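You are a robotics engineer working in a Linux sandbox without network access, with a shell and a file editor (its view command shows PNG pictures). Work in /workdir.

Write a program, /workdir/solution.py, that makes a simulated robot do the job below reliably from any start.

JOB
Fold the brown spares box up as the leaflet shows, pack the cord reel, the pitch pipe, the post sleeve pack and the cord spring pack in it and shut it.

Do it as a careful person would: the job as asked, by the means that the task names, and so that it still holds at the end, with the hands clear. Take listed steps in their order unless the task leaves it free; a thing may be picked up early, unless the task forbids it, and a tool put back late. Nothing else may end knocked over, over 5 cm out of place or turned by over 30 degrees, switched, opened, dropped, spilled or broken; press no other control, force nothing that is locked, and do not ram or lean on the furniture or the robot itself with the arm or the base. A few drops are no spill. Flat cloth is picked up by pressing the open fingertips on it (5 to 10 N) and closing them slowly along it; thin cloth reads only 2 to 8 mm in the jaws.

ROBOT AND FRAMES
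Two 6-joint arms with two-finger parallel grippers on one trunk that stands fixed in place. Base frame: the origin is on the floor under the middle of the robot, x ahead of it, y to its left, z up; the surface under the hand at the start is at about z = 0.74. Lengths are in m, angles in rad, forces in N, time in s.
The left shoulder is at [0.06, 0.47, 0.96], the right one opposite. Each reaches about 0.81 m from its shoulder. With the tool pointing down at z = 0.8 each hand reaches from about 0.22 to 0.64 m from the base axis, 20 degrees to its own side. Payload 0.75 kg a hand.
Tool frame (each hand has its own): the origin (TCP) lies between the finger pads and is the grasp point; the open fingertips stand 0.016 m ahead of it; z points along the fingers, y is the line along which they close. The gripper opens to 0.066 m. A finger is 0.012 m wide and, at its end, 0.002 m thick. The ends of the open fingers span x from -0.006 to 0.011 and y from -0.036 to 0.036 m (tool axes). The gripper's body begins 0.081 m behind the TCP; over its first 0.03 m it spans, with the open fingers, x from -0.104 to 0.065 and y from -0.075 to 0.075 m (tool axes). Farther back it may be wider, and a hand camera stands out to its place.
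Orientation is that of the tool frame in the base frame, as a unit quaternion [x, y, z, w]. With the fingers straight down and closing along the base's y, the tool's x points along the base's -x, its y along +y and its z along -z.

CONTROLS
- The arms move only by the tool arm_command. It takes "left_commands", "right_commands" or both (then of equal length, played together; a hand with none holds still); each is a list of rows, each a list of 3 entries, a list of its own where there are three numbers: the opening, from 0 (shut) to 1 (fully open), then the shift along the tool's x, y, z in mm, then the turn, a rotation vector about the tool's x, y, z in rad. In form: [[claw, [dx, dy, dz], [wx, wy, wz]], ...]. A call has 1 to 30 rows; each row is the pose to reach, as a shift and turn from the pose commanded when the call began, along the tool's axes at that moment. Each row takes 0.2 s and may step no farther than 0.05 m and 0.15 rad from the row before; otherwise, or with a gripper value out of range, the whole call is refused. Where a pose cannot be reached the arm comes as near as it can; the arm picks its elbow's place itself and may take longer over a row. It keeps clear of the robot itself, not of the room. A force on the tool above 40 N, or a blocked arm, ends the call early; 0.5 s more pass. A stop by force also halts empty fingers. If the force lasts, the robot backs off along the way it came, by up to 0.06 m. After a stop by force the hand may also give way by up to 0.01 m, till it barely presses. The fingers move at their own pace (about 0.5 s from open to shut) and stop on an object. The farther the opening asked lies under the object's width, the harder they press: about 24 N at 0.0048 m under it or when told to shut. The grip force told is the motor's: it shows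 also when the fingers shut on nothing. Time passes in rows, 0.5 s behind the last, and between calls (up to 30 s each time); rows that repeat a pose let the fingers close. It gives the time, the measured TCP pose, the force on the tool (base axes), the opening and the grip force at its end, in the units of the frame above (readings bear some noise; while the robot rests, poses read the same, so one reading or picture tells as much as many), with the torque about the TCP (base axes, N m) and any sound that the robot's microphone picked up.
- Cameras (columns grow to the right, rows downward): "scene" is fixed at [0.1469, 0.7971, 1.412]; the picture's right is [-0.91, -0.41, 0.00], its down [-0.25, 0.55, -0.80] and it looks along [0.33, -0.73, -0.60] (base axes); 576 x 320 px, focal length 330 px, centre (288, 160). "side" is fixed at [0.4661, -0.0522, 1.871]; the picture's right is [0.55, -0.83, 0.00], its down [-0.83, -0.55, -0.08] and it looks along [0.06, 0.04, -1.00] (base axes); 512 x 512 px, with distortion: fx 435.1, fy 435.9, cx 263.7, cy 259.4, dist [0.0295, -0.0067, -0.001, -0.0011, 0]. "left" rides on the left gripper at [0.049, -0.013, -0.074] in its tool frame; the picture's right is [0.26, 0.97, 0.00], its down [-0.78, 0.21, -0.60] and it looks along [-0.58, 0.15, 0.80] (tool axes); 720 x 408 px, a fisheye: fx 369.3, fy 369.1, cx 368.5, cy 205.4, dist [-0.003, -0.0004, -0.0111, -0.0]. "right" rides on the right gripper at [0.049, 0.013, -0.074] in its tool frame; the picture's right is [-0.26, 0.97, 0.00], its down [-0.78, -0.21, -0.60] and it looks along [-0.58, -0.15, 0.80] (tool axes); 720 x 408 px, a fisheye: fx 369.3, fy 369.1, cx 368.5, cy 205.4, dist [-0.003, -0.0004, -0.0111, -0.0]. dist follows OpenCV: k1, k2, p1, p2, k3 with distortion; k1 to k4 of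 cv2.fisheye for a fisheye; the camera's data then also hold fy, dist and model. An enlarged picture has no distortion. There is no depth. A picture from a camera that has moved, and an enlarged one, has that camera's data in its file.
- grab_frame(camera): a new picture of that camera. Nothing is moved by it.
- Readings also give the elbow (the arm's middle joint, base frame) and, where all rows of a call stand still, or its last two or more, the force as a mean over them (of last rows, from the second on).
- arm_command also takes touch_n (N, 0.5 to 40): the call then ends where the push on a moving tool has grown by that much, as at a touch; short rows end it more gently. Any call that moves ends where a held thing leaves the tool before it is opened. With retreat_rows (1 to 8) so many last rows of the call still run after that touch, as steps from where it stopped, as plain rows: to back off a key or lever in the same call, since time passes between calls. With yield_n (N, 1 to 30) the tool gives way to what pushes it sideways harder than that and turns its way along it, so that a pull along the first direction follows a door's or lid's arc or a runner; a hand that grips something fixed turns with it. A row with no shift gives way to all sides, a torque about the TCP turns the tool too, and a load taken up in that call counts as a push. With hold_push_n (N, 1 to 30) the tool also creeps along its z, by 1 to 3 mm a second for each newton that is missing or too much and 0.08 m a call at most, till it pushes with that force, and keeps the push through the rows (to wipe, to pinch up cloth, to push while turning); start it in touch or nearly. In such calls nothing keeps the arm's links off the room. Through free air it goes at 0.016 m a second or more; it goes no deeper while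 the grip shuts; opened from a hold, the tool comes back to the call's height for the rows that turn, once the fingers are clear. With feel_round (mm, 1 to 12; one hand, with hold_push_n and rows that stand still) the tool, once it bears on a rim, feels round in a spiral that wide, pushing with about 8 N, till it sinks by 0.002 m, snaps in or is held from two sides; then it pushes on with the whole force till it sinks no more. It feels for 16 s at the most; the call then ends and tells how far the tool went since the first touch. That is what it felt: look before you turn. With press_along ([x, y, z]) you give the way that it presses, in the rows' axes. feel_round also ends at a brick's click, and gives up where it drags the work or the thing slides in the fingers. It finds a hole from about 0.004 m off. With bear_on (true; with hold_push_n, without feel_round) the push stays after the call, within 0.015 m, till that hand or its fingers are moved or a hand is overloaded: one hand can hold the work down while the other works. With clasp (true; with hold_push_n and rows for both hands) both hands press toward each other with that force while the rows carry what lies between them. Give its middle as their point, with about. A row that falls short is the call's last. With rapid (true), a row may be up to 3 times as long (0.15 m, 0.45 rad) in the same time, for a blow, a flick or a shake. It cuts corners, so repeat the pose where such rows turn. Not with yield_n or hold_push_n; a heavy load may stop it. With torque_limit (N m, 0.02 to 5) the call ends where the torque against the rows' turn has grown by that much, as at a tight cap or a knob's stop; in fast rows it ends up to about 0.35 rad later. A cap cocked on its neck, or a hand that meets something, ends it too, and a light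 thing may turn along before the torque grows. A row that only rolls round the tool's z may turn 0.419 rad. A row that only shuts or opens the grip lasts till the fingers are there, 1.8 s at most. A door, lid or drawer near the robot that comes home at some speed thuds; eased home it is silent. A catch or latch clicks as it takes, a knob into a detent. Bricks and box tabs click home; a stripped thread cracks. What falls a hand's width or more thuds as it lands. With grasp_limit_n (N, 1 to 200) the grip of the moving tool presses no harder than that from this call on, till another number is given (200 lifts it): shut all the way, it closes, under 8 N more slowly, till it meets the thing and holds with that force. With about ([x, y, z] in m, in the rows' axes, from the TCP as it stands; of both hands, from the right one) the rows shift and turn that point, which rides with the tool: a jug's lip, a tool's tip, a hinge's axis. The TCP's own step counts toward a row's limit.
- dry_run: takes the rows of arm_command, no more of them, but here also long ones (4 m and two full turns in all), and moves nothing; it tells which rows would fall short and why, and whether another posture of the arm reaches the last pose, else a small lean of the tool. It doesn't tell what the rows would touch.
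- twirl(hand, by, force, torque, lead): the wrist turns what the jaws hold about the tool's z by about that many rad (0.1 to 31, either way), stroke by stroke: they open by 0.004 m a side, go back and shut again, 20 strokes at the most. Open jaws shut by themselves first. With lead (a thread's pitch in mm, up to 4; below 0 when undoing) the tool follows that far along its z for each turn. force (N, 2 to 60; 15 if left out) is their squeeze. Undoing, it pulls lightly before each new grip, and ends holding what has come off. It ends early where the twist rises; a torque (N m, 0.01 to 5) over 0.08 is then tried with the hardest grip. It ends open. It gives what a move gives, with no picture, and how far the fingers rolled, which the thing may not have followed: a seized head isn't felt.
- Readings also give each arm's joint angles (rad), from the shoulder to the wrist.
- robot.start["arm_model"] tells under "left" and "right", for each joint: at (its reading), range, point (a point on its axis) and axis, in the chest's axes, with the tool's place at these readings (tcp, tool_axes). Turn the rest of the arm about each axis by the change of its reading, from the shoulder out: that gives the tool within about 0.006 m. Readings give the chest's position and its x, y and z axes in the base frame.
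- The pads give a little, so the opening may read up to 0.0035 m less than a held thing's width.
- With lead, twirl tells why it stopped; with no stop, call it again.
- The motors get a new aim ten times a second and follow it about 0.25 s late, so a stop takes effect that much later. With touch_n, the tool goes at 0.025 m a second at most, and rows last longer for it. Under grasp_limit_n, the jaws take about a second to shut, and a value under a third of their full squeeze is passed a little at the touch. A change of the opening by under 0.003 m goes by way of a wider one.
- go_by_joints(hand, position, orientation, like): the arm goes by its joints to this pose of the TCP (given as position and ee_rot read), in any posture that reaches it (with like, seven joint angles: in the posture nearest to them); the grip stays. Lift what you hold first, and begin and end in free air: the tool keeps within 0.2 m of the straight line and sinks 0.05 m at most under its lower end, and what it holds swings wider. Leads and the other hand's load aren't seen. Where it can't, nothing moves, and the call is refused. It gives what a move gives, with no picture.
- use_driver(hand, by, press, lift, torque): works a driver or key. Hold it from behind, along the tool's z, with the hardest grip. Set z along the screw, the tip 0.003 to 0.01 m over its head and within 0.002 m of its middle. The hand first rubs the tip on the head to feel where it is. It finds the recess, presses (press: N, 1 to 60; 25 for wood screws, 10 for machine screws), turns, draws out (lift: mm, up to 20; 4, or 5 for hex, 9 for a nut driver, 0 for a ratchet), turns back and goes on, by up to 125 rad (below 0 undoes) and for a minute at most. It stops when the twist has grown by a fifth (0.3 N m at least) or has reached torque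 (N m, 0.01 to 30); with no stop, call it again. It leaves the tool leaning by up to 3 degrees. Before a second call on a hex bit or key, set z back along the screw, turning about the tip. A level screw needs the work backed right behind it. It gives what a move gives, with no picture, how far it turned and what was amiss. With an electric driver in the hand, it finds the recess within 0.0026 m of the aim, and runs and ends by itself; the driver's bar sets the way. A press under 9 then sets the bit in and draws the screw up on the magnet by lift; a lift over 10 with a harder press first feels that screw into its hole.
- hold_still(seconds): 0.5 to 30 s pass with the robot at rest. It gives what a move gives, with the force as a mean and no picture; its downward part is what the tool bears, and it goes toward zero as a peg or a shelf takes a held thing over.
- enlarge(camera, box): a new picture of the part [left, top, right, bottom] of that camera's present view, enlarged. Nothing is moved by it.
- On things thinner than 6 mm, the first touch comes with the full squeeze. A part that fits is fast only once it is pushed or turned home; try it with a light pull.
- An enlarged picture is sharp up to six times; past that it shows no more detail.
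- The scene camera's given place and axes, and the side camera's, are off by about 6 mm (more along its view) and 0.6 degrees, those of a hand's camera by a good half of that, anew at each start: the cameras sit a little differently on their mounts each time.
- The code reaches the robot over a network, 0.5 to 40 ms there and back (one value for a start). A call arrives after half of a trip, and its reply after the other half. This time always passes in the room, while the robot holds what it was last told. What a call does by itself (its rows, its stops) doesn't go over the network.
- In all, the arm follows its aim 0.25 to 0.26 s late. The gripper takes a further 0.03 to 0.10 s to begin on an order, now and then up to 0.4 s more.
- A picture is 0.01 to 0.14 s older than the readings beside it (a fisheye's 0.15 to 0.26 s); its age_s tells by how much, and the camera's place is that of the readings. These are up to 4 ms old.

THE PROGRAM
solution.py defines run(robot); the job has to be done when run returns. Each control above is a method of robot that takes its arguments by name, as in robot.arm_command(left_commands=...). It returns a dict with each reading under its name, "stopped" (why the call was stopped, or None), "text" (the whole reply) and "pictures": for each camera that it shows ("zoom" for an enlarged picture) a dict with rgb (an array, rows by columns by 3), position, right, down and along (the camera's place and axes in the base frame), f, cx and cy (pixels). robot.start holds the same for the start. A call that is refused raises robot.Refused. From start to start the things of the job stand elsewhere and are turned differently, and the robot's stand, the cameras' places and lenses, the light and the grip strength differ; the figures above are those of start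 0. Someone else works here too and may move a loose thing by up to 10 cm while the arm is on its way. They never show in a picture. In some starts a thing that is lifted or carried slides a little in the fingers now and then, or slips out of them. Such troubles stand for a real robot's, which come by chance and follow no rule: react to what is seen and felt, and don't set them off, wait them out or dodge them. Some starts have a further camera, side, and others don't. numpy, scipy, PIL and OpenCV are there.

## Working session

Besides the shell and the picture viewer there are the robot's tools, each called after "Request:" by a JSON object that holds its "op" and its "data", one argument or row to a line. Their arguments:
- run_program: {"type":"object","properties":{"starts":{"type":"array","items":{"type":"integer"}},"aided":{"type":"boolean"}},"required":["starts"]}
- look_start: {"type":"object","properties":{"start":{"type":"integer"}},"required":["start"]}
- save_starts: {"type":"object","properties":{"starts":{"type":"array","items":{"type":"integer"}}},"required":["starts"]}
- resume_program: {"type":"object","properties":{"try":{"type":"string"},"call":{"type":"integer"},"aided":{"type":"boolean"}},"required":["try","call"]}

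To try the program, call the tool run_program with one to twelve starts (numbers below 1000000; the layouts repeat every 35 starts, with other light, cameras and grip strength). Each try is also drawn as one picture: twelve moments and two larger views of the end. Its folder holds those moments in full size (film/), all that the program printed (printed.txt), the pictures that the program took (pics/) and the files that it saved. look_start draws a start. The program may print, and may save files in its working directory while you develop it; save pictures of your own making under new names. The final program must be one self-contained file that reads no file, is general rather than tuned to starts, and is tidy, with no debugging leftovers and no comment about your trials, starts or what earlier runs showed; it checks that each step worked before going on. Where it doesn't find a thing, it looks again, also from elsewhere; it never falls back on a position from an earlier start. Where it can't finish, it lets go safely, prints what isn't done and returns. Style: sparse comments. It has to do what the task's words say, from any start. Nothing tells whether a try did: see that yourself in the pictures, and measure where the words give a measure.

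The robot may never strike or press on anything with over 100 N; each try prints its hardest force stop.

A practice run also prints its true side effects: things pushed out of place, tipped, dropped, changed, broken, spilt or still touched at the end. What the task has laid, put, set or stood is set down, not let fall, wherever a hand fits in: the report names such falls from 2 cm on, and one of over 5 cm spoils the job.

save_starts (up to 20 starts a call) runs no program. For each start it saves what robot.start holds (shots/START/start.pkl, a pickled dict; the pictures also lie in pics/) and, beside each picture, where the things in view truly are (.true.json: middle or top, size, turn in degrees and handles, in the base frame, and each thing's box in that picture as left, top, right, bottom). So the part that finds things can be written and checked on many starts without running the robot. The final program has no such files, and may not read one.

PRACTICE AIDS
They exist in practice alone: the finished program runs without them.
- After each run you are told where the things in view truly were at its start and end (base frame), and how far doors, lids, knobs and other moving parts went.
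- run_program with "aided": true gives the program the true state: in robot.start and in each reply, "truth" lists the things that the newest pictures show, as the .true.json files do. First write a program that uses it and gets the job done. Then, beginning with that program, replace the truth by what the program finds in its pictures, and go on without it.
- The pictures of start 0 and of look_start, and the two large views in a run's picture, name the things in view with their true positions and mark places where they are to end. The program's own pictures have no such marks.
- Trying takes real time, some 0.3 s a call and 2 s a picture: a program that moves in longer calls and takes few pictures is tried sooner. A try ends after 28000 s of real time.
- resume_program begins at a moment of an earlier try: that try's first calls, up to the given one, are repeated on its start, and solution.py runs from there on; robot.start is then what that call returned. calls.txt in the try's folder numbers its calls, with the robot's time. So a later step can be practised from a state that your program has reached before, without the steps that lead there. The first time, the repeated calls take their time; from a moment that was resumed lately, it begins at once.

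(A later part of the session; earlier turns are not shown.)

```bash
cd /workdir && cat src/a_base.py src/b_arm.py src/c_box.py
```

```text
import re
from copy import deepcopy
from functools import cached_property, partial
from itertools import product

import cv2
import numpy as np
from scipy.ndimage import map_coordinates
from scipy.spatial.distance import cdist
from scipy.spatial.transform import Rotation

A = np.array
MM = 1e-3
TABLE = 0.74
CARD = 0.003
X, Y, Z = np.eye(3)
rad = np.radians


class Failed(Exception):
    """A step that cannot go on as planned."""


class Stopped(Failed):
    """A move that the robot broke off."""


def unit(v):
    v = np.asarray(v, float)
    return v / np.linalg.norm(v)


def cross(a, b):
    return A([a[1] * b[2] - a[2] * b[1], a[2] * b[0] - a[0] * b[2], a[0] * b[1] - a[1] * b[0]])


def rot(v):
    return cv2.Rodrigues(np.asarray(v, float))[0]


def log_rot(R):
    return Rotation.from_matrix(R).as_rotvec()


def rot_y(a):
    c, s = np.cos(a), np.sin(a)
    return A([[c, 0, s], [0, 1, 0], [-s, 0, c]])


def rot_z(a):
    c, s = np.cos(a), np.sin(a)
    return A([[c, -s, 0], [s, c, 0], [0, 0, 1]])


def wrap(a):
    return (a + np.pi) % (2 * np.pi) - np.pi


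def bearing(way):
    return np.degrees(np.arctan2(way[1], way[0]))


def frame(z, y):
    z = unit(z)
    y = unit(np.asarray(y, float) - z * (z @ y))
    return np.column_stack([cross(y, z), y, z])


def leaning(heading, lean, roll=0.0):
    """Fingers lean towards a heading, from straight down (degrees)."""
    return rot_z(rad(heading)) @ rot_y(-rad(lean)) @ np.diag([-1.0, 1, -1]) @ rot_z(rad(roll))


# ---------------------------------------------------------------- arms

UPPER, FORE, HAND, ELBOW_BEND = 0.3059, 0.3, 0.1997, 0.1974
TIP = A([0.003, 0.0, 0.016])
Q_LOW = A([-3.0, -1.75, 0.45, -2.6, 0.2, -2.95])
Q_HIGH = A([3.0, 1.19, 3.0, 2.6, 2.15, 2.95])
STIFFNESS = A([150.0, 200.0, 200.0, 40.0, 60.0, 20.0])
FULL_OPEN = 0.066
PLATFORM = A([0.18, 0, 0.833])
# fingers, rail, both cameras and wrist, as spans in mm from the fingertips
BLOCKS = [((-15, 15), (-45, 45), (-75, -30)), ((-25, 22), (-75, 75), (-130, -97)), ((-107, -55), (-22, 22), (-145, -105)),
          ((27, 62), (-30, 30), (-125, -88)), ((-28, 25), (-30, 30), (-235, -130))]
BODY = A([p for block in BLOCKS for p in product(*(np.linspace(a, b, 2 + (b - a) // 30) for a, b in block))]) * MM


def off_platform(points):
    return np.hypot(*np.maximum(points - PLATFORM, 0).T[::2]).min()


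class Arm:
    """Poses are those of the shut fingertips, corrected by the calibration."""

    def __init__(self, name):
        self.name = name
        self.side = 1 if name == 'left' else -1
        self.shoulder = A([0.06, 0.47 * self.side, 0.96])
        self.home = A([0.46, 0.39 * self.side, TABLE])
        self.signs = A([-1, 1, 1, -1, 1, -1]) if name == 'left' else np.ones(6)
        self.errors = np.zeros(16)
        self.trim = np.zeros((2, 6))
        self.sight = True

    def chain(self, q):
        base = rot_z(q[0])
        elbow = self.shoulder + base @ rot_y(q[1] + ELBOW_BEND)[:, 2] * UPPER
        fore = base @ rot_y(q[1] + q[2])
        wrist = elbow + fore[:, 2] * FORE
        rolled = fore @ rot_z(q[3])
        R = rolled @ rot_y(q[4]) @ rot_z(q[5])
        points = [self.shoulder, self.shoulder, elbow, wrist, wrist, wrist]
        axes = [Z, base[:, 1], base[:, 1], fore[:, 2], rolled[:, 1], R[:, 2]]
        return wrist + R[:, 2] * HAND, R, points, axes

    def tip(self, q):
        p, R = self.chain(q)[:2]
        return p + R @ TIP, R

    def body(self, q):
        p, R = self.tip(q)
        return BODY @ R.T + p

    def jacobian(self, q):
        p, R, points, axes = self.chain(q)
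        p = p + R @ TIP
        return A([[*cross(a, p - o), *a] for o, a in zip(points, axes)]).T

    def solve(self, p, R):
        """Joints for a pose, with the wrist bent downward; None if there are none."""
        w = p - R @ (TIP + Z * HAND) - self.shoulder
        r = np.hypot(w[0], w[1])
        c = (r * r + w[2] ** 2 - UPPER ** 2 - FORE ** 2) / (2 * UPPER * FORE)
        if abs(c) > 1:
            return None
        bend = np.arccos(c)
        q0 = np.arctan2(w[1], w[0])
        q1 = np.arctan2(r, w[2]) - np.arctan2(FORE * np.sin(bend), UPPER + FORE * c) - ELBOW_BEND
        q2 = bend + ELBOW_BEND
        M = (rot_z(q0) @ rot_y(q1 + q2)).T @ R
        q = A([q0, q1, q2, np.arctan2(M[1, 2], M[0, 2]), np.arccos(min(M[2, 2], 1)), np.arctan2(M[2, 1], -M[2, 0])])
        return q if np.all(q > Q_LOW) and np.all(q < Q_HIGH) else None

    def easy(self, p, R):
        """Joints for a pose that keeps off the limits and off the robot's platform; else None."""
        q = self.solve(p, R)
        return q if q is not None and q[2] > 0.55 and abs(q[5]) < 2.8 and off_platform(self.body(q)) > 0.017 else None

    def joints_at(self, p, R, near):
        q = near.copy()
        for _ in range(3):
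            at, turn = self.tip(q)
            J = self.jacobian(q) * A([1, 1, 1, 0.2, 0.2, 0.2])[:, None]
            miss = np.r_[p - at, 0.2 * log_rot(R @ turn.T)]
            q += np.linalg.solve(J.T @ J + 1e-4 * np.eye(6), J.T @ miss)
        return q

    def load(self, q):
        _, R, points, axes = self.chain(q)
        elbow, wrist = points[2], points[3]
        masses = [(elbow, 0.8), ((elbow + wrist) / 2, 0.9), (wrist, 0.3), (wrist + R @ [-0.015, 0, 0.1], 0.7)]
        return A([sum(-9.81 * m * cross(at - points[j], Z) @ axes[j] for at, m in masses[first:])
                  for j, first in ((1, 0), (2, 1), (3, 3), (4, 3))]) - [7, 3.5, 0, 0]

    def offset(self, q, errors=None, load=None):
        errors = self.errors if errors is None else errors
        d = errors[:6].copy()
        d[1:5] += errors[6:10] * (self.load(q) if load is None else load)
        return d

    @staticmethod
    def slack(load):
        """How far the joints sag behind their aim, and how far friction holds them back either way."""
        sag = np.r_[0, load * [2.24, 1.56, 11.7, 2.0] + [19.0, 5.8, 0, 0], 0]
        return sag * 1e-3, A([2.8, 17.3 + load[0], 8.6, 3.2, 5.2, 3.0]) * 1e-3

    def read(self, reply):
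        R = Rotation.from_quat(reply[self.name + '_ee_rot']).as_matrix()
        p = A(reply[self.name + '_position'])
        near = A(reply[self.name + '_joint angles'])[[0, 1, 3, 4, 5, 6]] * self.signs
        self.motors = self.joints_at(p + R @ TIP, R, near)
        self.width = reply[self.name + '_grip_width']
        self.squeeze = reply.get(self.name + '_finger_force', 0)
        self.felt = A(reply[self.name + '_contact_force'])

    @property
    def q(self):
        return self.motors + self.offset(self.motors)

    @property
    def pose(self):
        return self.tip(self.q)

    def within_reach(self, p, R):
        """The place itself, or the nearest at that height that the arm reaches."""
        places = p + np.outer(np.arange(0, 0.21, 0.02), unit((self.home - p) * [1, 1, 0]))
        return next((place for place in places if self.solve(place, R) is not None), p)

    def holding_pose(self):
        """The command that keeps the arm where it is; the robot goes on from it after a stop."""
        return self.chain(self.motors - 0.9 * self.slack(self.load(self.motors))[0])[:2]

    def rest_here(self):
        self.command, self.aim_q, self.aim = self.holding_pose(), self.q, self.pose
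        self.force, self.way = np.zeros(3), np.zeros(6)

    def correct(self, errors):
        self.aim_q = self.aim_q + self.offset(self.aim_q, errors) - self.offset(self.aim_q)
        self.aim, self.errors = self.tip(self.aim_q), errors

    def command_for(self, q, force):
        """Motor aim that brings the joints to q through friction, pressing with force."""
        step = q - self.aim_q
        self.way = np.clip(self.way + step / 0.002, -1, 1)
        self.aim_q = q
        load = self.load(q)
        (sag, play), (up, down) = self.slack(load), self.trim
        lead = (up + down) / 2 - sag + self.way * ((up - down) / 2 + play)
        press = self.jacobian(q)[:3].T @ force / STIFFNESS
        return self.chain(q - self.offset(q, load=load) + lead + press)[:2]


class Goal:
    def __init__(self, p=None, R=None, grip=None, force=None):
        self.p, self.R, self.grip, self.force = p, R, grip, force


class Rig:
    def __init__(self, robot):
        self.robot, self.clicks = robot, 0
        self.errors = {name: np.zeros(len(spread)) for name, spread in SPREADS.items()}
        self.scene = View(robot.start['pictures']['scene'], 'scene', None, self.errors['scene'])
        self.left, self.right = self.arms = Arm('left'), Arm('right')
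        for arm in self.arms:
            arm.read(robot.start)
            arm.grip = min(1.0, arm.width / FULL_OPEN)
            arm.rest_here()
        self.reset_commands()

    def call(self, name, **arguments):
        reply = getattr(self.robot, name)(**arguments)
        if 'left_position' in reply:
            for arm in self.arms:
                arm.read(reply)
        self.clicks += reply['text'].count('click')
        return reply

    def rows(self, paths, speed):
        """Cuts the straight pieces between goals into rows of equal number for all arms."""
        now = {a: (*a.aim, a.grip, a.force, a.aim_q) for a in paths}
        rows = {a: [] for a in paths}
        for k in range(max(map(len, paths.values()))):
            ends, n = {}, 1
            for a, path in paths.items():
                g = path[k] if k < len(path) else Goal()
                given = (g.p, g.R, g.grip, g.force)
                p, R, grip, force = (old if new is None else new for old, new in zip(now[a], given))
                turn = log_rot(now[a][1].T @ R)
                ends[a] = A(p, float), turn, grip, A(force, float)
                way = np.linalg.norm(p - now[a][0]) + np.linalg.norm(force - now[a][3]) * MM
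                n = max(n, way / (0.2 * speed), np.linalg.norm(turn) / min(0.13, 1.6 * speed))
            n = int(np.ceil(n))
            for a in paths:
                p0, R0, _, f0, _ = now[a]
                p, turn, grip, force = ends[a]
                for s in np.arange(1, n + 1) / n:
                    at, R = p0 + (p - p0) * s, R0 @ rot(turn * s)
                    q = a.solve(at, R)
                    if q is None:
                        raise Failed(f'the {a.name} hand does not reach {at.round(3)}')
                    now[a] = (at, R, grip, f0 + (force - f0) * s, q)
                    rows[a].append(now[a])
        return rows

    @staticmethod
    def small_steps(commands):
        steps = {a: [] for a in commands}
        last = {a: a.command for a in commands}
        for row in zip(*commands.values()):
            new = dict(zip(commands, row))
            turns = {a: log_rot(last[a][1].T @ new[a][1]) for a in new}
            n = int(np.ceil(max(max(np.linalg.norm(new[a][0] - last[a][0]) / 0.049,
                                    np.linalg.norm(turns[a]) / 0.148, 0.1) for a in new)))
            for a, (p, _, grip) in new.items():
                steps[a] += [(last[a][0] + (p - last[a][0]) * s, last[a][1] @ rot(turns[a] * s), grip)
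                             for s in np.arange(1, n + 1) / n]
            last = new
        return steps

    def play(self, rows, carrying=False, **options):
        """Card that gives way under a finger does not end the move."""
        commands = {a: [(*a.command_for(q, force), grip) for _, _, grip, force, q in rows[a]] for a in rows}
        for a in rows:
            p, R, a.grip, a.force, _ = rows[a][-1]
            a.aim = p, R
        for _ in range(40):
            commands = self.small_steps(commands)
            total = len(next(iter(commands.values())))
            if not total:
                break
            done = int(np.ceil(total / np.ceil(total / 22)))
            arguments = {}
            for a, path in commands.items():
                p0, R0 = a.command
                arguments[a.name + '_commands'] = [[float(grip), (R0.T @ (p - p0) / MM).tolist(), log_rot(R0.T @ R).tolist()]
                                                   for p, R, grip in path[:done]]
                a.command = path[done - 1][:2]
            reply = self.call('arm_command', **arguments, **options)
            stopped = reply['stopped']
            if stopped and 'left the tool' in stopped and not carrying:
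                done = int(re.search(r'in row (\d+)', reply['text']).group(1)) - 1
                for a in self.arms:
                    commands.setdefault(a, [(*a.command, a.grip)] * total)
                    a.command = a.holding_pose()
            elif stopped or 'hand out of reach' in reply['text']:
                for a in self.arms:
                    a.rest_here()
                raise Stopped(stopped or 'a hand fell short')
            commands = {a: path[done:] for a, path in commands.items()}

    def move(self, paths, speed=0.15, wait=0, **options):
        rows = self.rows(paths, speed)
        for a in rows:
            rows[a] += rows[a][-1:] * wait
        self.play(rows, **options)

    def go(self, arm, p=None, R=None, grip=None, force=None, **options):
        self.move({arm: [Goal(p, R, grip, force)]}, **options)

    def swing(self, goals, wait=0):
        """In free air: goes to the goals by the joints. One hand waits if the two would come close."""
        steps = {}
        for a, g in goals.items():
            q = a.solve(g.p, g.R)
            if q is None:
                raise Failed(f'the {a.name} hand does not reach {g.p.round(3)}')
            n = max(np.linalg.norm(g.p - a.aim[0]) / 0.045, np.abs(q - a.aim_q).max() / 0.12, 1)
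            steps[a] = np.linspace(a.aim_q, q, int(np.ceil(n)) + 1)
            a.trim[:] = 0
        longest = max(map(len, steps.values()))

        def timed(late, delay):
            return {a: [s[np.clip(k - delay * (a is late), 0, len(s) - 1)] for k in range(1, longest + delay + wait)]
                    for a, s in steps.items()}

        def room(path):
            return min(0.04, *(cdist(*map(Arm.body, path, row)).min() for row in zip(*path.values())))

        path = timed(None, 0)
        if len(goals) > 1 and room(path) < 0.04:
            path = max([path] + [timed(a, delay) for delay in (longest // 2, longest) for a in goals], key=room)
        grips = {a: a.grip if g.grip is None else g.grip for a, g in goals.items()}
        self.play({a: [(*a.tip(q), grips[a], np.zeros(3), q) for q in path[a]] for a in goals})

    def rise(self, *arms, height=0.1):
        low = [a for a in arms if a.aim[0][2] < TABLE + height - 0.01]
        if low:
            self.move({a: [Goal(force=np.zeros(3)), Goal(a.within_reach(A([*a.aim[0][:2], TABLE + height]), a.aim[1]))] for a in low})

    def travel(self, goals, height=0.1):
        """Up, across and straight down to the goals."""
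        self.rise(*goals, height=height)
        self.swing({a: Goal(A([*g.p[:2], max(g.p[2], TABLE + height)]), g.R, g.grip) for a, g in goals.items()})
        self.move({a: [Goal(g.p)] for a, g in goals.items()})

    def settle(self, *arms, within=0.0012):
        """In free air: takes out what friction has left between aim and pose."""
        for _ in range(4):
            off = [a for a in arms if np.linalg.norm(a.pose[0] - a.aim[0]) > within]
            if not off:
                break
            for a in off:
                miss = a.aim_q - a.q
                miss /= max(1, np.abs(miss).max() / 0.014)
                stuck = np.abs(miss) > 0.0012
                a.trim += A([a.way > 0.9, a.way < -0.9]) * stuck * miss * 0.8
                a.way = np.where(stuck, np.sign(miss), a.way)
            self.move({a: [Goal()] for a in off}, wait=1)

    def make_up(self, arm, way, most=6):
        """Pushes on along way, by at most that many newtons, till the hand reads as far as it was aimed."""
        for _ in range(3):
            more = min(most, (arm.aim[0] - arm.pose[0]) @ way * 500)
            if more < 0.6:
                break
            most -= more
            self.go(arm, force=arm.force + way * more, speed=0.03, wait=1)

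    def let_go(self, height):
        """Opens what is shut on something, rises, and sets the commanded poses anew."""
        moves = [{a: [Goal(grip=min(1, a.width / FULL_OPEN + 0.25), force=0 * Z)] * 3} for a in self.arms if a.width > 0.0012]
        moves += [{a: [Goal(A([*a.aim[0][:2], z]), force=0 * Z)]} for a in sorted(self.arms, key=lambda a: -a.aim[0][2])
                  for z in np.arange(a.aim[0][2] + 0.05, TABLE + height + 0.05, 0.05)]
        for move in moves:
            try:
                self.move(move, speed=0.1)
            except Failed:
                continue
        self.reset_commands()

    def reset_commands(self):
        """Rows count from the last command, which is only known for sure after a move by the joints."""
        for a in self.arms:
            p, R = a.holding_pose()
            try:
                self.call('go_by_joints', hand=a.name, position=p.tolist(), orientation=Rotation.from_matrix(R).as_quat().tolist(),
                          like=np.insert(a.motors * a.signs, 2, 0).tolist())
            except self.robot.Refused:
                continue
            a.rest_here()
            a.command = p, R

    def look(self, arm):
        picture = self.call('grab_frame', camera=arm.name)['pictures'][arm.name]
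        return View(picture, arm.name, arm, arm.errors)

    def overview(self, points):
        """The part of the scene camera's picture that holds the points, enlarged."""
        uv, size = self.scene.project(points), self.scene.card.shape[::-1]
        low, high = np.clip(uv.min(0), 0, A(size) - 40), np.clip(uv.max(0), 40, size)
        picture = self.call('enlarge', camera='scene', box=[int(v) for v in (*low, *high)])['pictures']['zoom']
        return View(picture, 'scene', None, self.errors['scene'])

    def look_from(self, goals):
        self.swing(goals, wait=2)
        return [self.look(a) for a in goals]

    def sees(self, box, arms):
        return misfit([self.look(a) for a in arms], box, 0) < 0.06

    def holds(self, arm, least, most):
        return least < arm.width / MM < most


class Rehearsal(Rig):
    """Goes through moves without the robot; fails where an arm lacks reach or room."""

    def __init__(self, rig):
        self.left, self.right = self.arms = deepcopy(rig.arms)
        self.clicks = rig.clicks

    def play(self, rows, **options):
        for a in rows:
            for *_, q in rows[a][::-2]:
                body = a.body(q)
                if off_platform(body) < 0.014 or np.max(body @ [1, 0, -0.45]) > 0.6 - 0.45 * TABLE:
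                    raise Failed(f'the {a.name} hand has no room')
            p, R, a.grip, a.force, a.aim_q = rows[a][-1]
            a.aim = p, R

    def granted(self, *arguments, **options):
        return True

    settle = make_up = sees = holds = granted


# ---------------------------------------------------------------- the box

def mirrored(half):
    return half + [(-x, y) for x, y in half[::-1]]


# parent, a point of the crease, the way out from it, and the outline, all in mm on the flat blank
PANELS = {
    'base': ('table', (-98, 0), (1, 0), mirrored([(96.5, -86.6), (96.5, 86.6)])),
    'front_wall': ('base', (0, -86.6), (0, -1), mirrored([(97.8, -137.5), (97.8, -86.6)])),
    'wall_top': ('front_wall', (0, -137.5), (0, -1), mirrored([(93.6, -144.3), (93.6, -137.5)])),
    'inner_wall': ('wall_top', (0, -144.3), (0, -1), mirrored([
        (35.8, -193.3), (37.9, -196.1), (68.8, -196.1), (70.8, -193.3), (90.7, -193.3), (93.3, -144.3)])),
    'back_wall': ('base', (0, 86.6), (0, 1), mirrored([(96.5, 86.6), (96.2, 137.5)])),
    'lid': ('back_wall', (0, 137.5), (0, 1), mirrored([(92, 137.5), (92, 300.5)])),
    'flap': ('lid', (0, 300.5), (0, 1), mirrored([(86.6, 300.5), (75, 342.5)])),
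}
SIDES = {1: 'far', -1: 'near'}
for _s, _name in SIDES.items():
    for _part, _parent, _crease, _out, _outline in (
            ('side', 'base', (96.5, 0), (1, 0), [(96.5, -83.3), (147.3, -83.3), (147.3, 83.3), (96.5, 83.3)]),
            ('front_ear', _name + '_side', (0, -83.3), (0, -1),
             [(99.7, -142.3), (135.4, -142.3), (145.3, -122.3), (145.3, -83.3), (99.7, -83.3)]),
            ('back_ear', _name + '_side', (0, 83.3), (0, 1),
             [(99.7, 83.3), (145.3, 83.3), (145.3, 121.5), (135.4, 141.2), (99.7, 141.2)]),
            ('wing', 'lid', (92, 0), (1, 0), [(92, 144), (100.1, 145.2), (109, 151.2), (117.2, 160.5), (126.1, 173.9),
                                              (134.5, 190.6), (134.5, 276.5), (92, 293.3)])):
        PANELS[f'{_name}_{_part}'] = (_parent, A(_crease) * [_s, 1], A(_out) * [_s, 1], (A(_outline) * [_s, 1])[::_s])
LID_PARTS = ('back_wall', 'lid', 'flap', 'far_wing', 'near_wing')
INDEX = {name: k for k, name in enumerate(PANELS)}


def borders(step, phase):
    """Points along the borders of all panels: their panels, places and directions."""
    rows = []
    for k, (*_, outline) in enumerate(PANELS.values()):
        corners = A(outline, float)
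        for a, b in zip(corners, np.roll(corners, -1, 0)):
            n = int(np.ceil(np.linalg.norm(b - a) / step - phase))
            rows += [(k, *(a + (b - a) * (i + phase) / n), 1.5, *unit(b - a), 0) for i in range(n)]
    rows = A(rows)
    return rows[:, 0].astype(int), rows[:, 1:4], rows[:, 4:]


CORNERS, EDGES = borders(50, 0), borders(6, 0.5)


class Box:
    """Box axes, in mm: x towards the side that starts far from the robot, y towards the lid, z up from the table.

    The state is x, y and yaw in the base frame, then the angle of each panel's crease in degrees."""

    def __init__(self, state, mirror=None):
        self.state = np.r_[state, np.zeros(3 + len(PANELS) - len(state))]
        self.pose = self.state[:3]
        self.mirror = mirror or (1 if np.cos(state[2]) > 0 else -1)

    def __getitem__(self, panel):
        return self.state[3 + INDEX[panel]]

    def changed(self, by):
        return Box(self.state + by, self.mirror)

    def placed(self, pose):
        return Box(np.r_[pose, self.state[3:]], self.mirror)

    def bent(self, **angles):
        return Box([*self.pose, *(angles.get(name, self[name]) for name in PANELS)], self.mirror)

    def moved_to(self, x, y, turn):
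        """At x, with y counted towards the front wall and the far side turned that way by turn."""
        yaw = (0 if self.mirror > 0 else np.pi) - self.mirror * rad(turn)
        return self.placed([x, -self.mirror * y, self.pose[2] + wrap(yaw - self.pose[2])])

    def along(self, x, y, z=0.0):
        return rot_z(self.pose[2]) @ [self.mirror * x, y, z]

    def at(self, x, y, z=0.0):
        return A([*self.pose[:2], TABLE]) + self.along(x, y, z) * MM

    def local(self, p):
        return (p - self.at(0, 0)) @ rot_z(self.pose[2]) * [self.mirror, 1, 1] / MM

    def leaning(self, heading, lean):
        return leaning(bearing(self.along(np.cos(rad(heading)), np.sin(rad(heading)))), lean)

    @cached_property
    def frames(self):
        """For each panel, the matrix and shift that take points of the flat blank to the base frame."""
        frames = {'table': (rot_z(self.pose[2]) * [self.mirror, 1, 1] * MM, self.at(0, 0))}
        for name, (parent, crease, out, _) in PANELS.items():
            M, shift = frames[parent]
            turn, crease = rot(A([out[1], -out[0], 0]) * rad(self[name])), A([*crease, 1.5])
            frames[name] = M @ turn, shift + M @ (crease - turn @ crease)
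        return [A([frames[name][k] for name in PANELS]) for k in (0, 1)]

    def points(self, panels, places):
        return np.einsum('...ij,...j->...i', self.frames[0][panels], places) + self.frames[1][panels]

    def on(self, panel, x, y, z=1.5):
        return self.points(INDEX[panel], A([x, y, z], float))

    def way(self, panel, x, y, z=0.0):
        return unit(self.frames[0][INDEX[panel]] @ [x, y, z])

    def outlines(self):
        return self.points(*CORNERS[:2])


def painted(outlines, shape):
    """The mask of all panels, from their outlines in pixels."""
    mask = np.zeros(shape, np.uint8)
    for corners in np.split(np.round(outlines * 16).astype(np.int32), np.flatnonzero(np.diff(CORNERS[0])) + 1):
        cv2.fillPoly(mask, [corners], 1, shift=4)
    return mask
```

```bash
cd /workdir && cat src/e_fold.py
```

```text
# ---------------------------------------------------------------- folding

def ear_name(side, end):
    return f'{SIDES[side]}_{"back" if end > 0 else "front"}_ear'


def easier_roll(arm, path):
    """Of the two ways to hold the jaws, the sign that leaves the wrist more room along path(sign)."""
    def strain(sign):
        joints = [arm.solve(g.p, g.R) for g in path(sign)]
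        if any(q is None for q in joints) or np.abs(np.diff(joints, axis=0)).max(initial=0) > 2.5:
            return 9
        return max(abs(q[5]) for q in joints)
    return min((1, -1), key=strain)


def tip_extent(R, way):
    return 0.006 * abs(way @ R[:, 0]) + 0.002 * abs(way @ R[:, 1])


def touching_with(R, way, p):
    """Where the tip is when its corner that is foremost along way is at p."""
    return p - R[:, :2] @ (np.sign(way @ R[:, :2]) * [0.006, 0.0015])


def standing(p, R):
    """Where the tip is when its lowest corner is at p."""
    return p + Z * tip_extent(R, Z)


def reaching(arm, points):
    """A nearly upright hand that reaches all the points."""
    way = np.mean(points, 0) - arm.shoulder
    for roll, lean in product((0, 45, -45, 90, -90, 135, -135), sorted(range(-20, 50, 5), key=lambda lean: abs(lean - 11))):
        R = leaning(bearing(way), lean, roll)
        if all(arm.easy(p + Z * up, R) is not None for p in points for up in (0, 0.12)):
            return R
    raise Failed(f'the {arm.name} hand does not reach {points[0].round(3)}')


def pinching(box, panel, spot, pointing, sign, grip, back):
    """The goal of jaws that lie either side of a panel, drawn back from the spot by so many mm."""
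    R = frame(box.way(panel, *pointing), box.way(panel, 0, 0, sign))
    return Goal(box.on(panel, *spot) - R[:, 2] * back * MM, R, grip)


class Hook:
    """A hand whose fingers close across a crease. Places are those of the outer finger's pad, from the crease."""

    def __init__(self, arm, crease, out, slant, lean, length):
        self.arm, self.crease, self.out, self.slant = arm, crease, out, slant
        self.roll = {}
        for self.sign in (1, -1):
            self.lean(lean)
            q = arm.solve(self.at(length, 0).p, self.R)
            self.roll[self.sign] = 9 if q is None else abs(q[5])
        self.sign = min(self.roll, key=self.roll.get)
        self.lean(lean)

    def lean(self, degrees):
        self.R = rot(cross(self.out, Z) * -rad(degrees)) @ frame(self.slant - Z, self.out * self.sign)

    def at(self, outward, up, opening=66, force=None):
        pad = standing(self.crease + (self.out * outward + Z * up) * MM, self.R)
        return Goal(pad - self.R[:, 1] * self.sign * opening * MM / 2, self.R, opening / 66, force)

    def measured(self):
        p, R = self.arm.pose
        pad = p + R[:, 1] * self.sign * self.arm.width / 2 - Z * tip_extent(R, Z) - self.crease
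        return pad @ self.out / MM, pad[2] / MM


class Folder:
    """The moves that fold the box. Each begins and ends with the hands free."""
    pressed = False

    def __init__(self, robot):
        self.rig, self.box = Rig(robot), None

    @property
    def front(self):
        return self.rig.right if self.box.mirror > 0 else self.rig.left

    @property
    def back(self):
        return self.rig.left if self.box.mirror > 0 else self.rig.right

    def approach(self, goals, height=0.1):
        """Brings the hands close, then makes sure that the box has stayed where it was."""
        self.rig.travel(goals, height)
        self.rig.settle(*goals)
        if not self.rig.sees(self.box, goals):
            raise Failed('the box has moved')

    def reaches(self, step, placed):
        rig, box = self.rig, self.box
        self.rig, self.box = Rehearsal(rig), placed
        try:
            step()
            return True
        except Failed:
            return False
        finally:
            self.rig, self.box = rig, box

    def drag(self, to):
        """Draws the blank over the table under two fingertips."""
        box, rig = self.box, self.rig
        spots = {self.front: (0, -20), self.back: (0, 240)}
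        turns = {a: reaching(a, [box.at(*s, 3), to.at(*s, 3)]) for a, s in spots.items()}

        pull = {a: unit(to.at(*s) - box.at(*s)) * 2.5 for a, s in spots.items()}
        far = max(np.linalg.norm(to.at(*s) - box.at(*s)) for s in spots.values())

        def on(share):
            b = box.changed((to.state - box.state) * share)
            return {a: [Goal(standing(b.at(*s, 3), turns[a]), force=pull[a] * (share > 0) - Z * 6.5)] for a, s in spots.items()}

        self.approach({a: Goal(box.at(*s, 20), turns[a], 0) for a, s in spots.items()})
        rig.move(on(0), speed=0.05, wait=1)
        self.note('pressed', self.front, None)
        self.note('pressed', self.back)
        for gone in [d for d in (0.006, 0.016, *np.arange(0.035, far, 0.03)) if d < far - 0.004] + [far, far]:
            rig.move(on(gone / far), speed=0.05)
            self.note('dragged', self.front, None)
            self.note('dragged', self.back, None)
            for a in spots:
                pull[a] += np.clip((a.aim[0] - a.pose[0]) * [500, 500, 0], -2.5, 2.5)
        rig.rise(*spots)
        self.box = to

    def hold(self, arm, spot, heading, lean):
        """The goal above the spot where a hand will hold the card down."""
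        self.holder, self.spot = arm, self.box.at(*spot, 3)
        return {arm: Goal(self.spot + Z * 0.015, self.box.leaning(heading, lean), 0)}

    def bear(self, force=10, against=0):
        return [Goal(standing(self.spot, self.holder.aim[1]), force=against - Z * force)]

    def start_side(self, side):
        """Pinches a back ear across its width, one finger in the slit, and turns the side up enough to leave a gap."""
        box, rig, arm = self.box, self.rig, self.back
        hook = Hook(arm, box.at(side * 96.5, 109), box.along(side, 0), box.along(0, -0.45 - 0.25 * side), 6.5, 50)
        self.approach({arm: hook.at(56.5, 12, 52), **self.hold(self.front, (side * 55, -45), 90, 35)})
        rig.move({arm: [hook.at(56.5, 0, 45.8, -Z)], self.holder: self.bear(0) + self.bear(9)}, speed=0.03, wait=1, grasp_limit_n=30)
        self.note('down', arm, None)
        rig.move({arm: [hook.at(48, 0, 45.8, -Z - hook.out * 5)]}, speed=0.03, wait=1)
        self.note('edge', arm, None)
        hook.lean(-1)
        rig.move({arm: [hook.at(48.5, 0, 45.8, -Z * 3 - hook.out * 2)]}, speed=0.03, wait=1)
        self.note('level', arm, None)
        hook.lean(0)
        held = hook.at(48.8, 0, 45.6)
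        rig.go(arm, held.p, held.R, 39 / 66, -Z * 2, wait=3)
        self.note('shut', arm, None)
        if not rig.holds(arm, 42, 48):
            rig.go(arm, grip=48.5 / 66, force=0 * Z, wait=2, grasp_limit_n=200)
            raise Failed('the finger did not find the slit')

        def rolled(degrees, opening):
            at, turn = box.at(side * 96.5, 0, 1.5), rot(cross(hook.out, Z) * rad(degrees))
            return Goal(at + turn @ (held.p - at), turn @ held.R, opening / 66, 0 * Z)

        rig.move({arm: [rolled(5, 39)]}, speed=0.02)
        rig.move({arm: [rolled(17, 39), rolled(29, 39)]}, speed=0.05, wait=5)
        self.note('rolled', arm)
        rig.move({arm: [rolled(20, 39), rolled(11, 39)]}, speed=0.06)
        rig.move({arm: [rolled(11, 48.5)]}, wait=2, grasp_limit_n=200)
        rig.go(arm, arm.aim[0] + Z * 0.015, speed=0.05)
        rig.rise(*rig.arms)
        self.box = box.bent(**{SIDES[side] + '_side': 8})

    def fold_side(self, side):
        """Hooks a side that stands a little off the table and lays it over, while the other hand holds the card down."""
        box, rig, name, length = self.box, self.rig, SIDES[side] + '_side', 50.8
        if side > 0:
            arm, y, slant, holding = self.front, -55, 0.5, self.hold(self.back, (-30, 0), -90, 40)
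        else:
            arm, y, slant, holding = self.back, 25, -0.2, self.hold(self.front, (40, -40), 90, 40)
        top, force, seconds = (160, 7, 6) if box[name] < 60 else (166, 10, 9)
        hook = Hook(arm, box.at(side * 96.5, y), box.along(side, 0), box.along(0, slant), 10, length)
        self.approach({arm: hook.at(length + 7, 20), **holding})

        def behind(angle, r, force):
            c, s = np.cos(rad(angle)), np.sin(rad(angle))
            return hook.at(r * c + 1.5 * s, r * s + 1.5 - 1.5 * c, force=force * (Z * c - hook.out * s))

        push = -hook.out * 5
        path = [hook.at(length + 7, 1.5), hook.at(length - 1, 1.5, force=push)]
        rig.move({arm: path, self.holder: self.bear(0) + self.bear(13, -push / 2)}, speed=0.04)
        path = [hook.at(length * np.cos(rad(a)) - 1, length * np.sin(rad(a)) - low, force=push + Z) for a, low in ((20, 7), (35, 8), (50, 10))]
        rig.move({arm: path}, speed=0.04)
        self.note('50', arm)
        path = [behind(angle, length - 12, 4) for angle in range(70, top, 15)] + [behind(top, length - 12, force)]
        rig.move({arm: path, self.holder: self.bear(13, -push / 2) * 4 + self.bear(10)}, speed=0.06, wait=int(seconds * 5))
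        self.note('top', arm)
        rig.move({arm: [behind(angle, length - 10, 0) for angle in (140, 120, 100, 75)]}, speed=0.1)
        rig.rise(*rig.arms)
        self.box = box.bent(**{name: 88})

    def fold_ear(self, side, end):
        """Turns an ear round its corner and pinches it towards its wall. Left short of square, it would jam the end wall."""
        box, rig = self.box, self.rig
        arm, name = self.back if end > 0 else self.front, ear_name(side, end)
        holding = self.hold(self.front, (0, -15), 90, 22) if end > 0 else self.hold(self.back, (0, 45), -90, 38)
        hook = Hook(arm, box.at(side * 96.5, end * 83.3), box.along(side, 0), box.along(0, -end * (0.65 + 0.15 * end)), 0, 0)

        def goals(*places):
            path = [hook.at(outer, 10 if opening == 66 else 13, opening) for outer, _, opening in places]
            return [Goal(g.p + box.along(0, end * place[1]) * MM, g.R, g.grip) for g, place in zip(path, places)]

        fresh, start = box[name] < 60, min(44, 33 - 36 * np.tan(rad(box[name])))
        self.approach({arm: goals((start, 36, 66) if fresh else (8, 62, 50))[0], **holding})
        rig.move({self.holder: self.bear(0) + self.bear(11)}, speed=0.05)
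        if fresh:
            rig.move({arm: goals((min(0, start), 42, 66), (-25, 36, 66), (-40, 18, 66), (-42, -7, 66))}, speed=0.06, wait=2)
            self.note('105', arm)
            rig.move({arm: goals((-40, 62, 66), (8, 62, 50))}, speed=0.1)
            self.note('back', arm)
        rig.move({arm: goals((8, 0, 48), (6, -15, 40), (4, -28, 32), (2, -36, 19.5 - 1.5 * end if fresh else 15))}, speed=0.06, wait=26)
        self.note('pinch', arm)
        rig.move({arm: goals((5, -25, 36), (8, 0, 48), (8, 30, 48))}, speed=0.1)
        rig.rise(*rig.arms)
        self.box = box.bent(**{name: 92})

    def roll_front(self, x=55):
        """Lifts the tray by a side to get under the front panel, then raises it and rolls the inner wall over the ears."""
        box, rig, arm = self.box, self.rig, self.front
        hook = Hook(arm, box.at(x, -86.6), box.along(0, -1), 0 * Z, 45, 107)
        wall = Hook(self.back, box.at(96.5, 35), box.along(1, 0), box.along(0, -0.8), 0, 0)

        def way(degrees):
            return A([np.cos(rad(degrees)), np.sin(rad(degrees))])

        def inner(wall, top, roll, s):
            return A([0, 1.5]) + 50.9 * way(wall) + 6.8 * way(wall + top) + s * way(wall + roll) + 1.5 * way(wall + roll - 90)

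        def behind(wall, top, roll, opening):
            tip = inner(wall, top, roll, 49) - 12 * way(max(wall + roll, 66))
            return hook.at(*(tip - opening * way(135)), opening)

        def astride(top, roll, lean, s):
            tip, across = inner(90, top, roll, s), way(-lean)
            corner = A([1.5, 53.5]) - tip
            opening = max((1.5 - tip[0]) / across[0], corner @ across - 0.08 * corner @ way(90 - lean))
            hook.lean(lean)
            return hook.at(*(tip + across * opening), opening, -Z * 3)

        self.approach({arm: hook.at(122, 12, 0), self.back: wall.at(15, 28, 30)})
        rig.move({self.back: [wall.at(1.5, 28, 0)]}, wait=3)
        rig.move({self.back: [wall.at(1.5, 62, 0)]}, speed=0.05, wait=1)
        rig.move({arm: [hook.at(116, 7, 0), hook.at(100, 7, 0)]}, speed=0.05)
        self.note('under', arm)
        rig.move({arm: [behind(13, 4, 6, 0), behind(20, 6, 10, 0)], self.back: [wall.at(1.5, 40, 0), wall.at(1.5, 28, 0, -Z * 4)]}, speed=0.04)
        rig.move({arm: [behind(34, 9, 16, 0), behind(50, 10, 17, 0), behind(70, 10, 17, 20), behind(90, 10, 17, 40)]}, speed=0.05)
        self.note(17, arm)
        rig.move({arm: [behind(90, 35, 45, 52), behind(90, 62, 72, 60)]}, speed=0.05)
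        self.note(72, arm)
        for top, roll, lean, s in (85, 96, 32, 40), (96, 120, 18, 43), (96, 140, 5, 45), (96, 155, -2, 46):
            rig.move({arm: [astride(top, roll, lean, s)]}, speed=0.05)
            self.note(roll, arm)
        hook.lean(-5)
        rig.move({arm: [hook.at(1.5, 11, 27, 0 * Z)]}, speed=0.05)
        self.squeeze_wall(hook)
        rig.move({arm: [hook.at(8, 14, 24, 0 * Z)], self.back: [wall.at(12, 28, 24, 0 * Z)]}, wait=3)
        self.note('open', arm)
        rig.rise(*rig.arms)
        self.box = box.bent(**{name: 90 for name in PANELS if 'front' in name or name.endswith(('side', 'top', 'inner_wall'))})

    def squeeze_wall(self, hook):
        """Squeezes the rolled wall and rocks the jaws, which draws the tabs over their slots and down."""
        rig, arm = self.rig, hook.arm
        hook.lean(5)
        rig.move({arm: [Goal(grip=0), Goal(hook.at(1.5, 11, 10).p, hook.R, force=0 * Z)]}, speed=0.03, wait=2)
        self.note('squeezed', arm)
        for _ in range(5):
            if rig.holds(arm, 0, 9.3):
                break
            rig.go(arm, wait=3)
            self.note('more', arm)
        hook.lean(-7)
        rig.move({arm: [Goal(R=hook.R), Goal(force=-Z * 6)]}, speed=0.03, wait=2)
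        self.note('rocked', arm)

    def press_tabs(self):
        box, rig, arm = self.box, self.rig, self.front
        top = box.at(0, -81, 54)
        along = Hook(arm, top, box.along(1, 0), 0 * Z, 0, 0)
        self.approach({arm: Goal(top + Z * 0.012, along.R, 0.6)})
        rig.move({arm: [Goal(top, force=-Z * 13)]}, speed=0.04, wait=6)
        self.note('press', arm)
        rig.rise(arm)
        self.pressed = rig.clicks > 1
        if not self.pressed:
            across = Hook(arm, box.at(45, -86.6), box.along(0, -1), 0 * Z, 0, 0)
            self.approach({arm: across.at(12, 13, 34)})
            self.squeeze_wall(across)
            rig.move({arm: [across.at(8, 14, 24, 0 * Z)]}, wait=3)
            rig.rise(arm)

    def side_grasp(self, box, sign, force=0):
        R = frame(box.way('base', 0, 0.5, -1), box.way('base', sign, 0))
        return Goal(box.on('base', 96.5, -36, 28.5), R, 0, -Z * force)

    def take_side(self, later=(), sign=0):
        """The front hand takes the far side between its jaws, pointing to the lid, and bears down on it."""
        rig, arm = self.rig, self.front
        sign = sign or easier_roll(arm, lambda sign: [self.side_grasp(b, sign) for b in (self.box, *later)])
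        grasp = self.side_grasp(self.box, sign)
        self.approach({arm: Goal(grasp.p, grasp.R, 0.55)})
        rig.move({arm: [grasp]}, wait=3)
        self.note('side taken', arm)
        if not rig.holds(arm, 1, 6):
            raise Failed('the side is not between the jaws')
        rig.go(arm, force=-Z * 5, speed=0.05)
        return sign

    def leave_side(self):
        self.rig.go(self.front, force=0 * Z, speed=0.05)
        self.rig.go(self.front, grip=0.45, wait=3)
        self.rig.rise(self.front)

    def slide(self, to):
        """Moves the tray over the table by its far side."""
        way = [self.box.changed((to.state - self.box.state) * share) for share in np.linspace(0, 1, 7)]
        sign = self.take_side(way)
        self.rig.move({self.front: [self.side_grasp(b, sign) for b in way]}, speed=0.08, wait=1, carrying=True)
        self.box = to
        self.leave_side()

    def raise_lid(self):
        """Draws lid and back wall up by the flap and holds them till their creases have set. The tray is tipped to free a flat lid."""
        box, rig, arm = self.box, self.rig, self.back
        wall, lid, flap = (box[name] for name in LID_PARTS[:3])
        first = box.bent(base=np.clip(18 - 1.2 * wall - lid, 0, 18), flap=max(flap, 42 - wall - lid))
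        if flap > 30:
            stages = [(0, max(wall, 50), max(lid, 22), 38), (0, 70, 26, 20)]
        else:
            stages = [(9, 0, 15, 28), (0, 3, 25, 12), (0, 20, 32, -4), (0, 42, 35, -18), (0, 64, 37, -32), (0, 86, 38, -45)]
        shapes = [box.bent(base=t, back_wall=w, lid=l, flap=f) for t, w, l, f in stages if w + l > wall + lid]
        rest = box.bent(back_wall=45, lid=19, flap=flap - 10 if flap > 30 else -22)
        spot, slip = A([50 if first['base'] else -30, 322]), A([0, 0.12 * (first['flap'] - flap)])

        def holding(b, sign, grip=0, back=0):
            return pinching(b, 'flap', spot + slip * (b is not first), (0.27, -1), sign, grip, back)

        def side(b, force=0):
            return self.side_grasp(b, held, force)

        held = self.take_side(sign=box.mirror)
        sign = easier_roll(arm, lambda sign: [holding(b, sign) for b in [first] + shapes])
        ready = holding(first, sign, 0.9, 60)
        over = first.on('flap', *spot) - first.bent(flap=flap).on('flap', *spot)
        rig.swing({arm: Goal(ready.p + Z * 0.1, ready.R, 0.9)})
        if first['base']:
            rig.move({self.front: [side(box.bent(base=first['base'] * share)) for share in (0.5, 1)]}, speed=0.06, carrying=True)
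        rig.move({arm: [Goal(ready.p - over), Goal(holding(first, sign).p - over)]})
        self.note('before', arm, pic=True)
        rig.move({arm: [Goal(grip=0.3), holding(first, sign)]}, speed=0.03, wait=3)
        self.note('pinched', arm, pic=True)
        if not rig.holds(arm, 1, 12):
            raise Failed('the flap is not between the jaws')
        for b in shapes:
            rig.move({arm: [holding(b, sign)], self.front: [side(b, 0 if b['base'] else 6)]}, speed=0.08)
            self.note(f'{b["back_wall"]}', arm, pic=True)
        rig.go(arm, wait=35)
        self.note('held', arm, pic=True)
        rig.move({arm: [holding(b, sign) for b in shapes[-2::-1] if b['back_wall'] > 55] + [holding(rest, sign)]}, speed=0.1)
        rig.move({arm: [Goal(grip=0.6)]}, wait=2)
        rig.move({arm: [holding(rest, sign, 0.6, 45)]})
        self.note('free', arm, pic=True)
        self.box = rest
        rig.rise(arm, height=0.28)
        self.leave_side()

    def push_lid(self, x):
        """Pushes the lid over close to its crease, so that the back wall stands first; the other hand backs the box."""
        box, rig = self.box, self.rig
        stop = Hook(self.front, box.at(x, -88), box.along(0, -1), 0 * Z, 52, 0)
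        push = Hook(self.back, box.at(x, 88), box.along(0, 1), 0 * Z, 45, 0)
        clear = max(150, box.local(box.outlines())[:, 1].max() - 55)

        def pushing(wall, lid, up, force):
            shape = box.bent(back_wall=wall, lid=lid)
            return Goal(shape.on('lid', x, 137.5 + up, 0), push.R, 0, shape.way('lid', 0, 0, 1) * force)

        rig.swing({self.back: push.at(clear + 20, 260, 0)})
        rig.move({self.back: [push.at(clear, 100, 0)]})
        self.approach({self.front: stop.at(12, 30, 0), self.back: push.at(clear, 19, 0)})
        rig.move({self.front: [stop.at(2, 30, 0)], self.back: [push.at(65, 19, 0), push.at(63, 42, 0)]}, speed=0.1)
        self.note('behind', self.back, pic=True)
        push.lean(50)
        for wall, lid, up, force in (52, 32, 17, 1), (68, 37, 17, 2), (85, 41, 17, 3), (90, 45, 18, 4), (90, 54, 25, 4), (90, 62, 34, 3.5):
            rig.move({self.back: [pushing(wall, lid, up, force)], self.front: [Goal(force=box.along(0, 0.7 * force))]}, speed=0.05)
            self.note(f'{wall} {lid}', self.back)
        self.box = box.bent(back_wall=90, lid=62)

    def bend(self, panel, spot, pointing, stages, seconds, rest, away, slack=0):
        """Pinches a panel of the raised lid and turns it about its crease through the stages (hinge angles)."""
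        box, rig, arm = self.box, self.rig, self.back

        def holding(b, sign, grip=0, back=0):
            return pinching(b, panel, spot, pointing, sign, grip, back)

        shapes = [box.bent(**stage) for stage in stages if stage[panel] > box[panel] + 5]
        sign = easier_roll(arm, lambda sign: [holding(b, sign) for b in [box] + shapes])
        ready = holding(box, sign, 1, 75)
        self.take_side()
        rig.swing({arm: Goal(ready.p + Z * 0.055 + box.along(0, 0.06), ready.R, 1)})
        rig.move({arm: [ready, holding(box, sign, 1)]})
        self.note('before', arm, shape=box)
        rig.move({arm: [Goal(grip=0)]}, wait=4)
        self.note('pinched', arm)
        if not rig.holds(arm, 1, 12):
            raise Failed('the card is not between the jaws')
        rig.move({arm: [holding(b, sign) for b in shapes]}, speed=0.08, wait=int(seconds * 5))
        self.note('bent', arm, pic=True, shape=shapes[-1])
        self.box = box.bent(**{panel: rest})
        back = [holding(b, sign) for b in shapes[-2::-1] if b[panel] > rest + 10]
        eased = holding(self.box.bent(lid=box['lid'] - slack), sign)
        rig.move({arm: back + [eased]}, speed=0.1)
        rig.move({arm: [Goal(grip=0.5)]}, wait=2)
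        rig.move({arm: [Goal(holding(self.box, sign, back=back_off).p) for back_off in (0, away)]})
        self.note('free', arm, shape=self.box)
        rig.rise(arm, height=0.28)
        self.leave_side()

    def bend_wing(self, side):
        wing = SIDES[side] + '_wing'
        self.bend(wing, (side * 125, 263), (-side * 0.5, -1), [{wing: a} for a in (25, 50, 75, 95, 115, 135, 147, 158)], 8, 92, 70)

    def bend_flap(self):
        wall, lid = self.box['back_wall'], self.box['lid']
        drop = max(0, wall + lid - 39)
        stages = [dict(flap=flap, back_wall=wall - drop * share * 0.1, lid=lid - drop * share * 0.9)
                  for flap, share in ((25, 0.14), (50, 0.35), (75, 0.6), (97, 0.8), (118, 1))]
        self.bend('flap', (-40, 316), (0.5, -1), stages, 4, 65, 42, 0.7 * drop)

    def tuck_flap(self):
        """One jaw takes the lid over while the other turns the flap in; the second hand backs the box."""
        box, rig, arm = self.box, self.rig, self.front
        tuck = Hook(arm, box.at(0, -88), box.along(0, -1), 0 * Z, 15, 0)
        stop = Hook(self.back, box.at(0, 88), box.along(0, 1), 0 * Z, 50, 0)

        def on_lid(lid, behind, lean, opening, force):
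            _, y, z = box.local(box.bent(lid=lid).on('lid', 0, 300.5 - behind, 0))
            tuck.lean(lean)
            return tuck.at(opening * np.cos(rad(lean)) - 88 - y, z - opening * np.sin(rad(lean)), opening, force)

        def astride(lid, flap, push=0, down=0):
            lean = max(6, lid - 63)
            across, deep = 37 * np.cos(rad(lean + 90 - lid)), 37 * np.sin(rad(lean + 90 - lid))
            ahead = ((deep - 1.5) * np.cos(rad(flap)) + 1.5) / np.sin(rad(flap))
            return on_lid(lid, across - ahead, lean, 37, box.along(0, push, -down))

        rig.move({arm: [Goal(force=0 * Z), tuck.at(45, 40, 0), tuck.at(40, 170, 37), on_lid(48, 14, 6, 37, 0 * Z)]})
        rig.move({arm: [on_lid(51, 14, 6, 37, 0 * Z)]}, speed=0.06)
        rig.settle(arm, within=0.002)
        self.note('above', arm, pic=True, shape=box)
        rig.move({arm: [on_lid(60, 15, 6, 37, 0 * Z), astride(69, 55, 0, 0.5)]}, speed=0.06)
        self.note('caught', arm, pic=True)
        rig.move({self.back: [stop.at(-20, 85, 0, 0 * Z), stop.at(14, 62, 0), stop.at(10, 45, 0), stop.at(-1, 45, 0)]}, speed=0.08)
        self.note('backed', self.back)
        for lid, flap, force in (70, 85, 2.5), (70, 106, 4.5), (75, 108, 4.5), (80.5, 104, 4):
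            rig.move({arm: [astride(lid, flap, force, 1)], self.back: [Goal(force=box.along(0, -force))]}, speed=0.04)
            self.note(f'{lid} {flap}', arm)
        rig.make_up(arm, -Z)
        self.note('deep', arm, pic=True)
        self.note('stop', self.back)
        down = -arm.force[2]
        rig.move({arm: [astride(80.5, 88, 0, down)], self.back: [Goal(force=0 * Z)]}, speed=0.02)
        self.note('eased', arm, pic=True)
        self.note('stop', self.back)
        rig.move({arm: [on_lid(83, 30, 0, 37, -Z * down)]}, speed=0.03)
        self.note('turned', arm, pic=True)
        rig.move({arm: [on_lid(90.5, 33, -5, 37, -Z * 0.5)]}, speed=0.03)
        rig.make_up(arm, -Z)
        rig.move({arm: [Goal()]}, wait=40)
        self.note('pressed', arm, pic=True)
        rig.move({arm: [on_lid(80, 33, -5, 37, 0 * Z)], self.back: [stop.at(12, 46, 0)]}, speed=0.04)
        self.note('free', arm, pic=True)
        rig.rise(*rig.arms, height=0.12)
        self.box = box.bent(back_wall=89, lid=91, flap=88)
```

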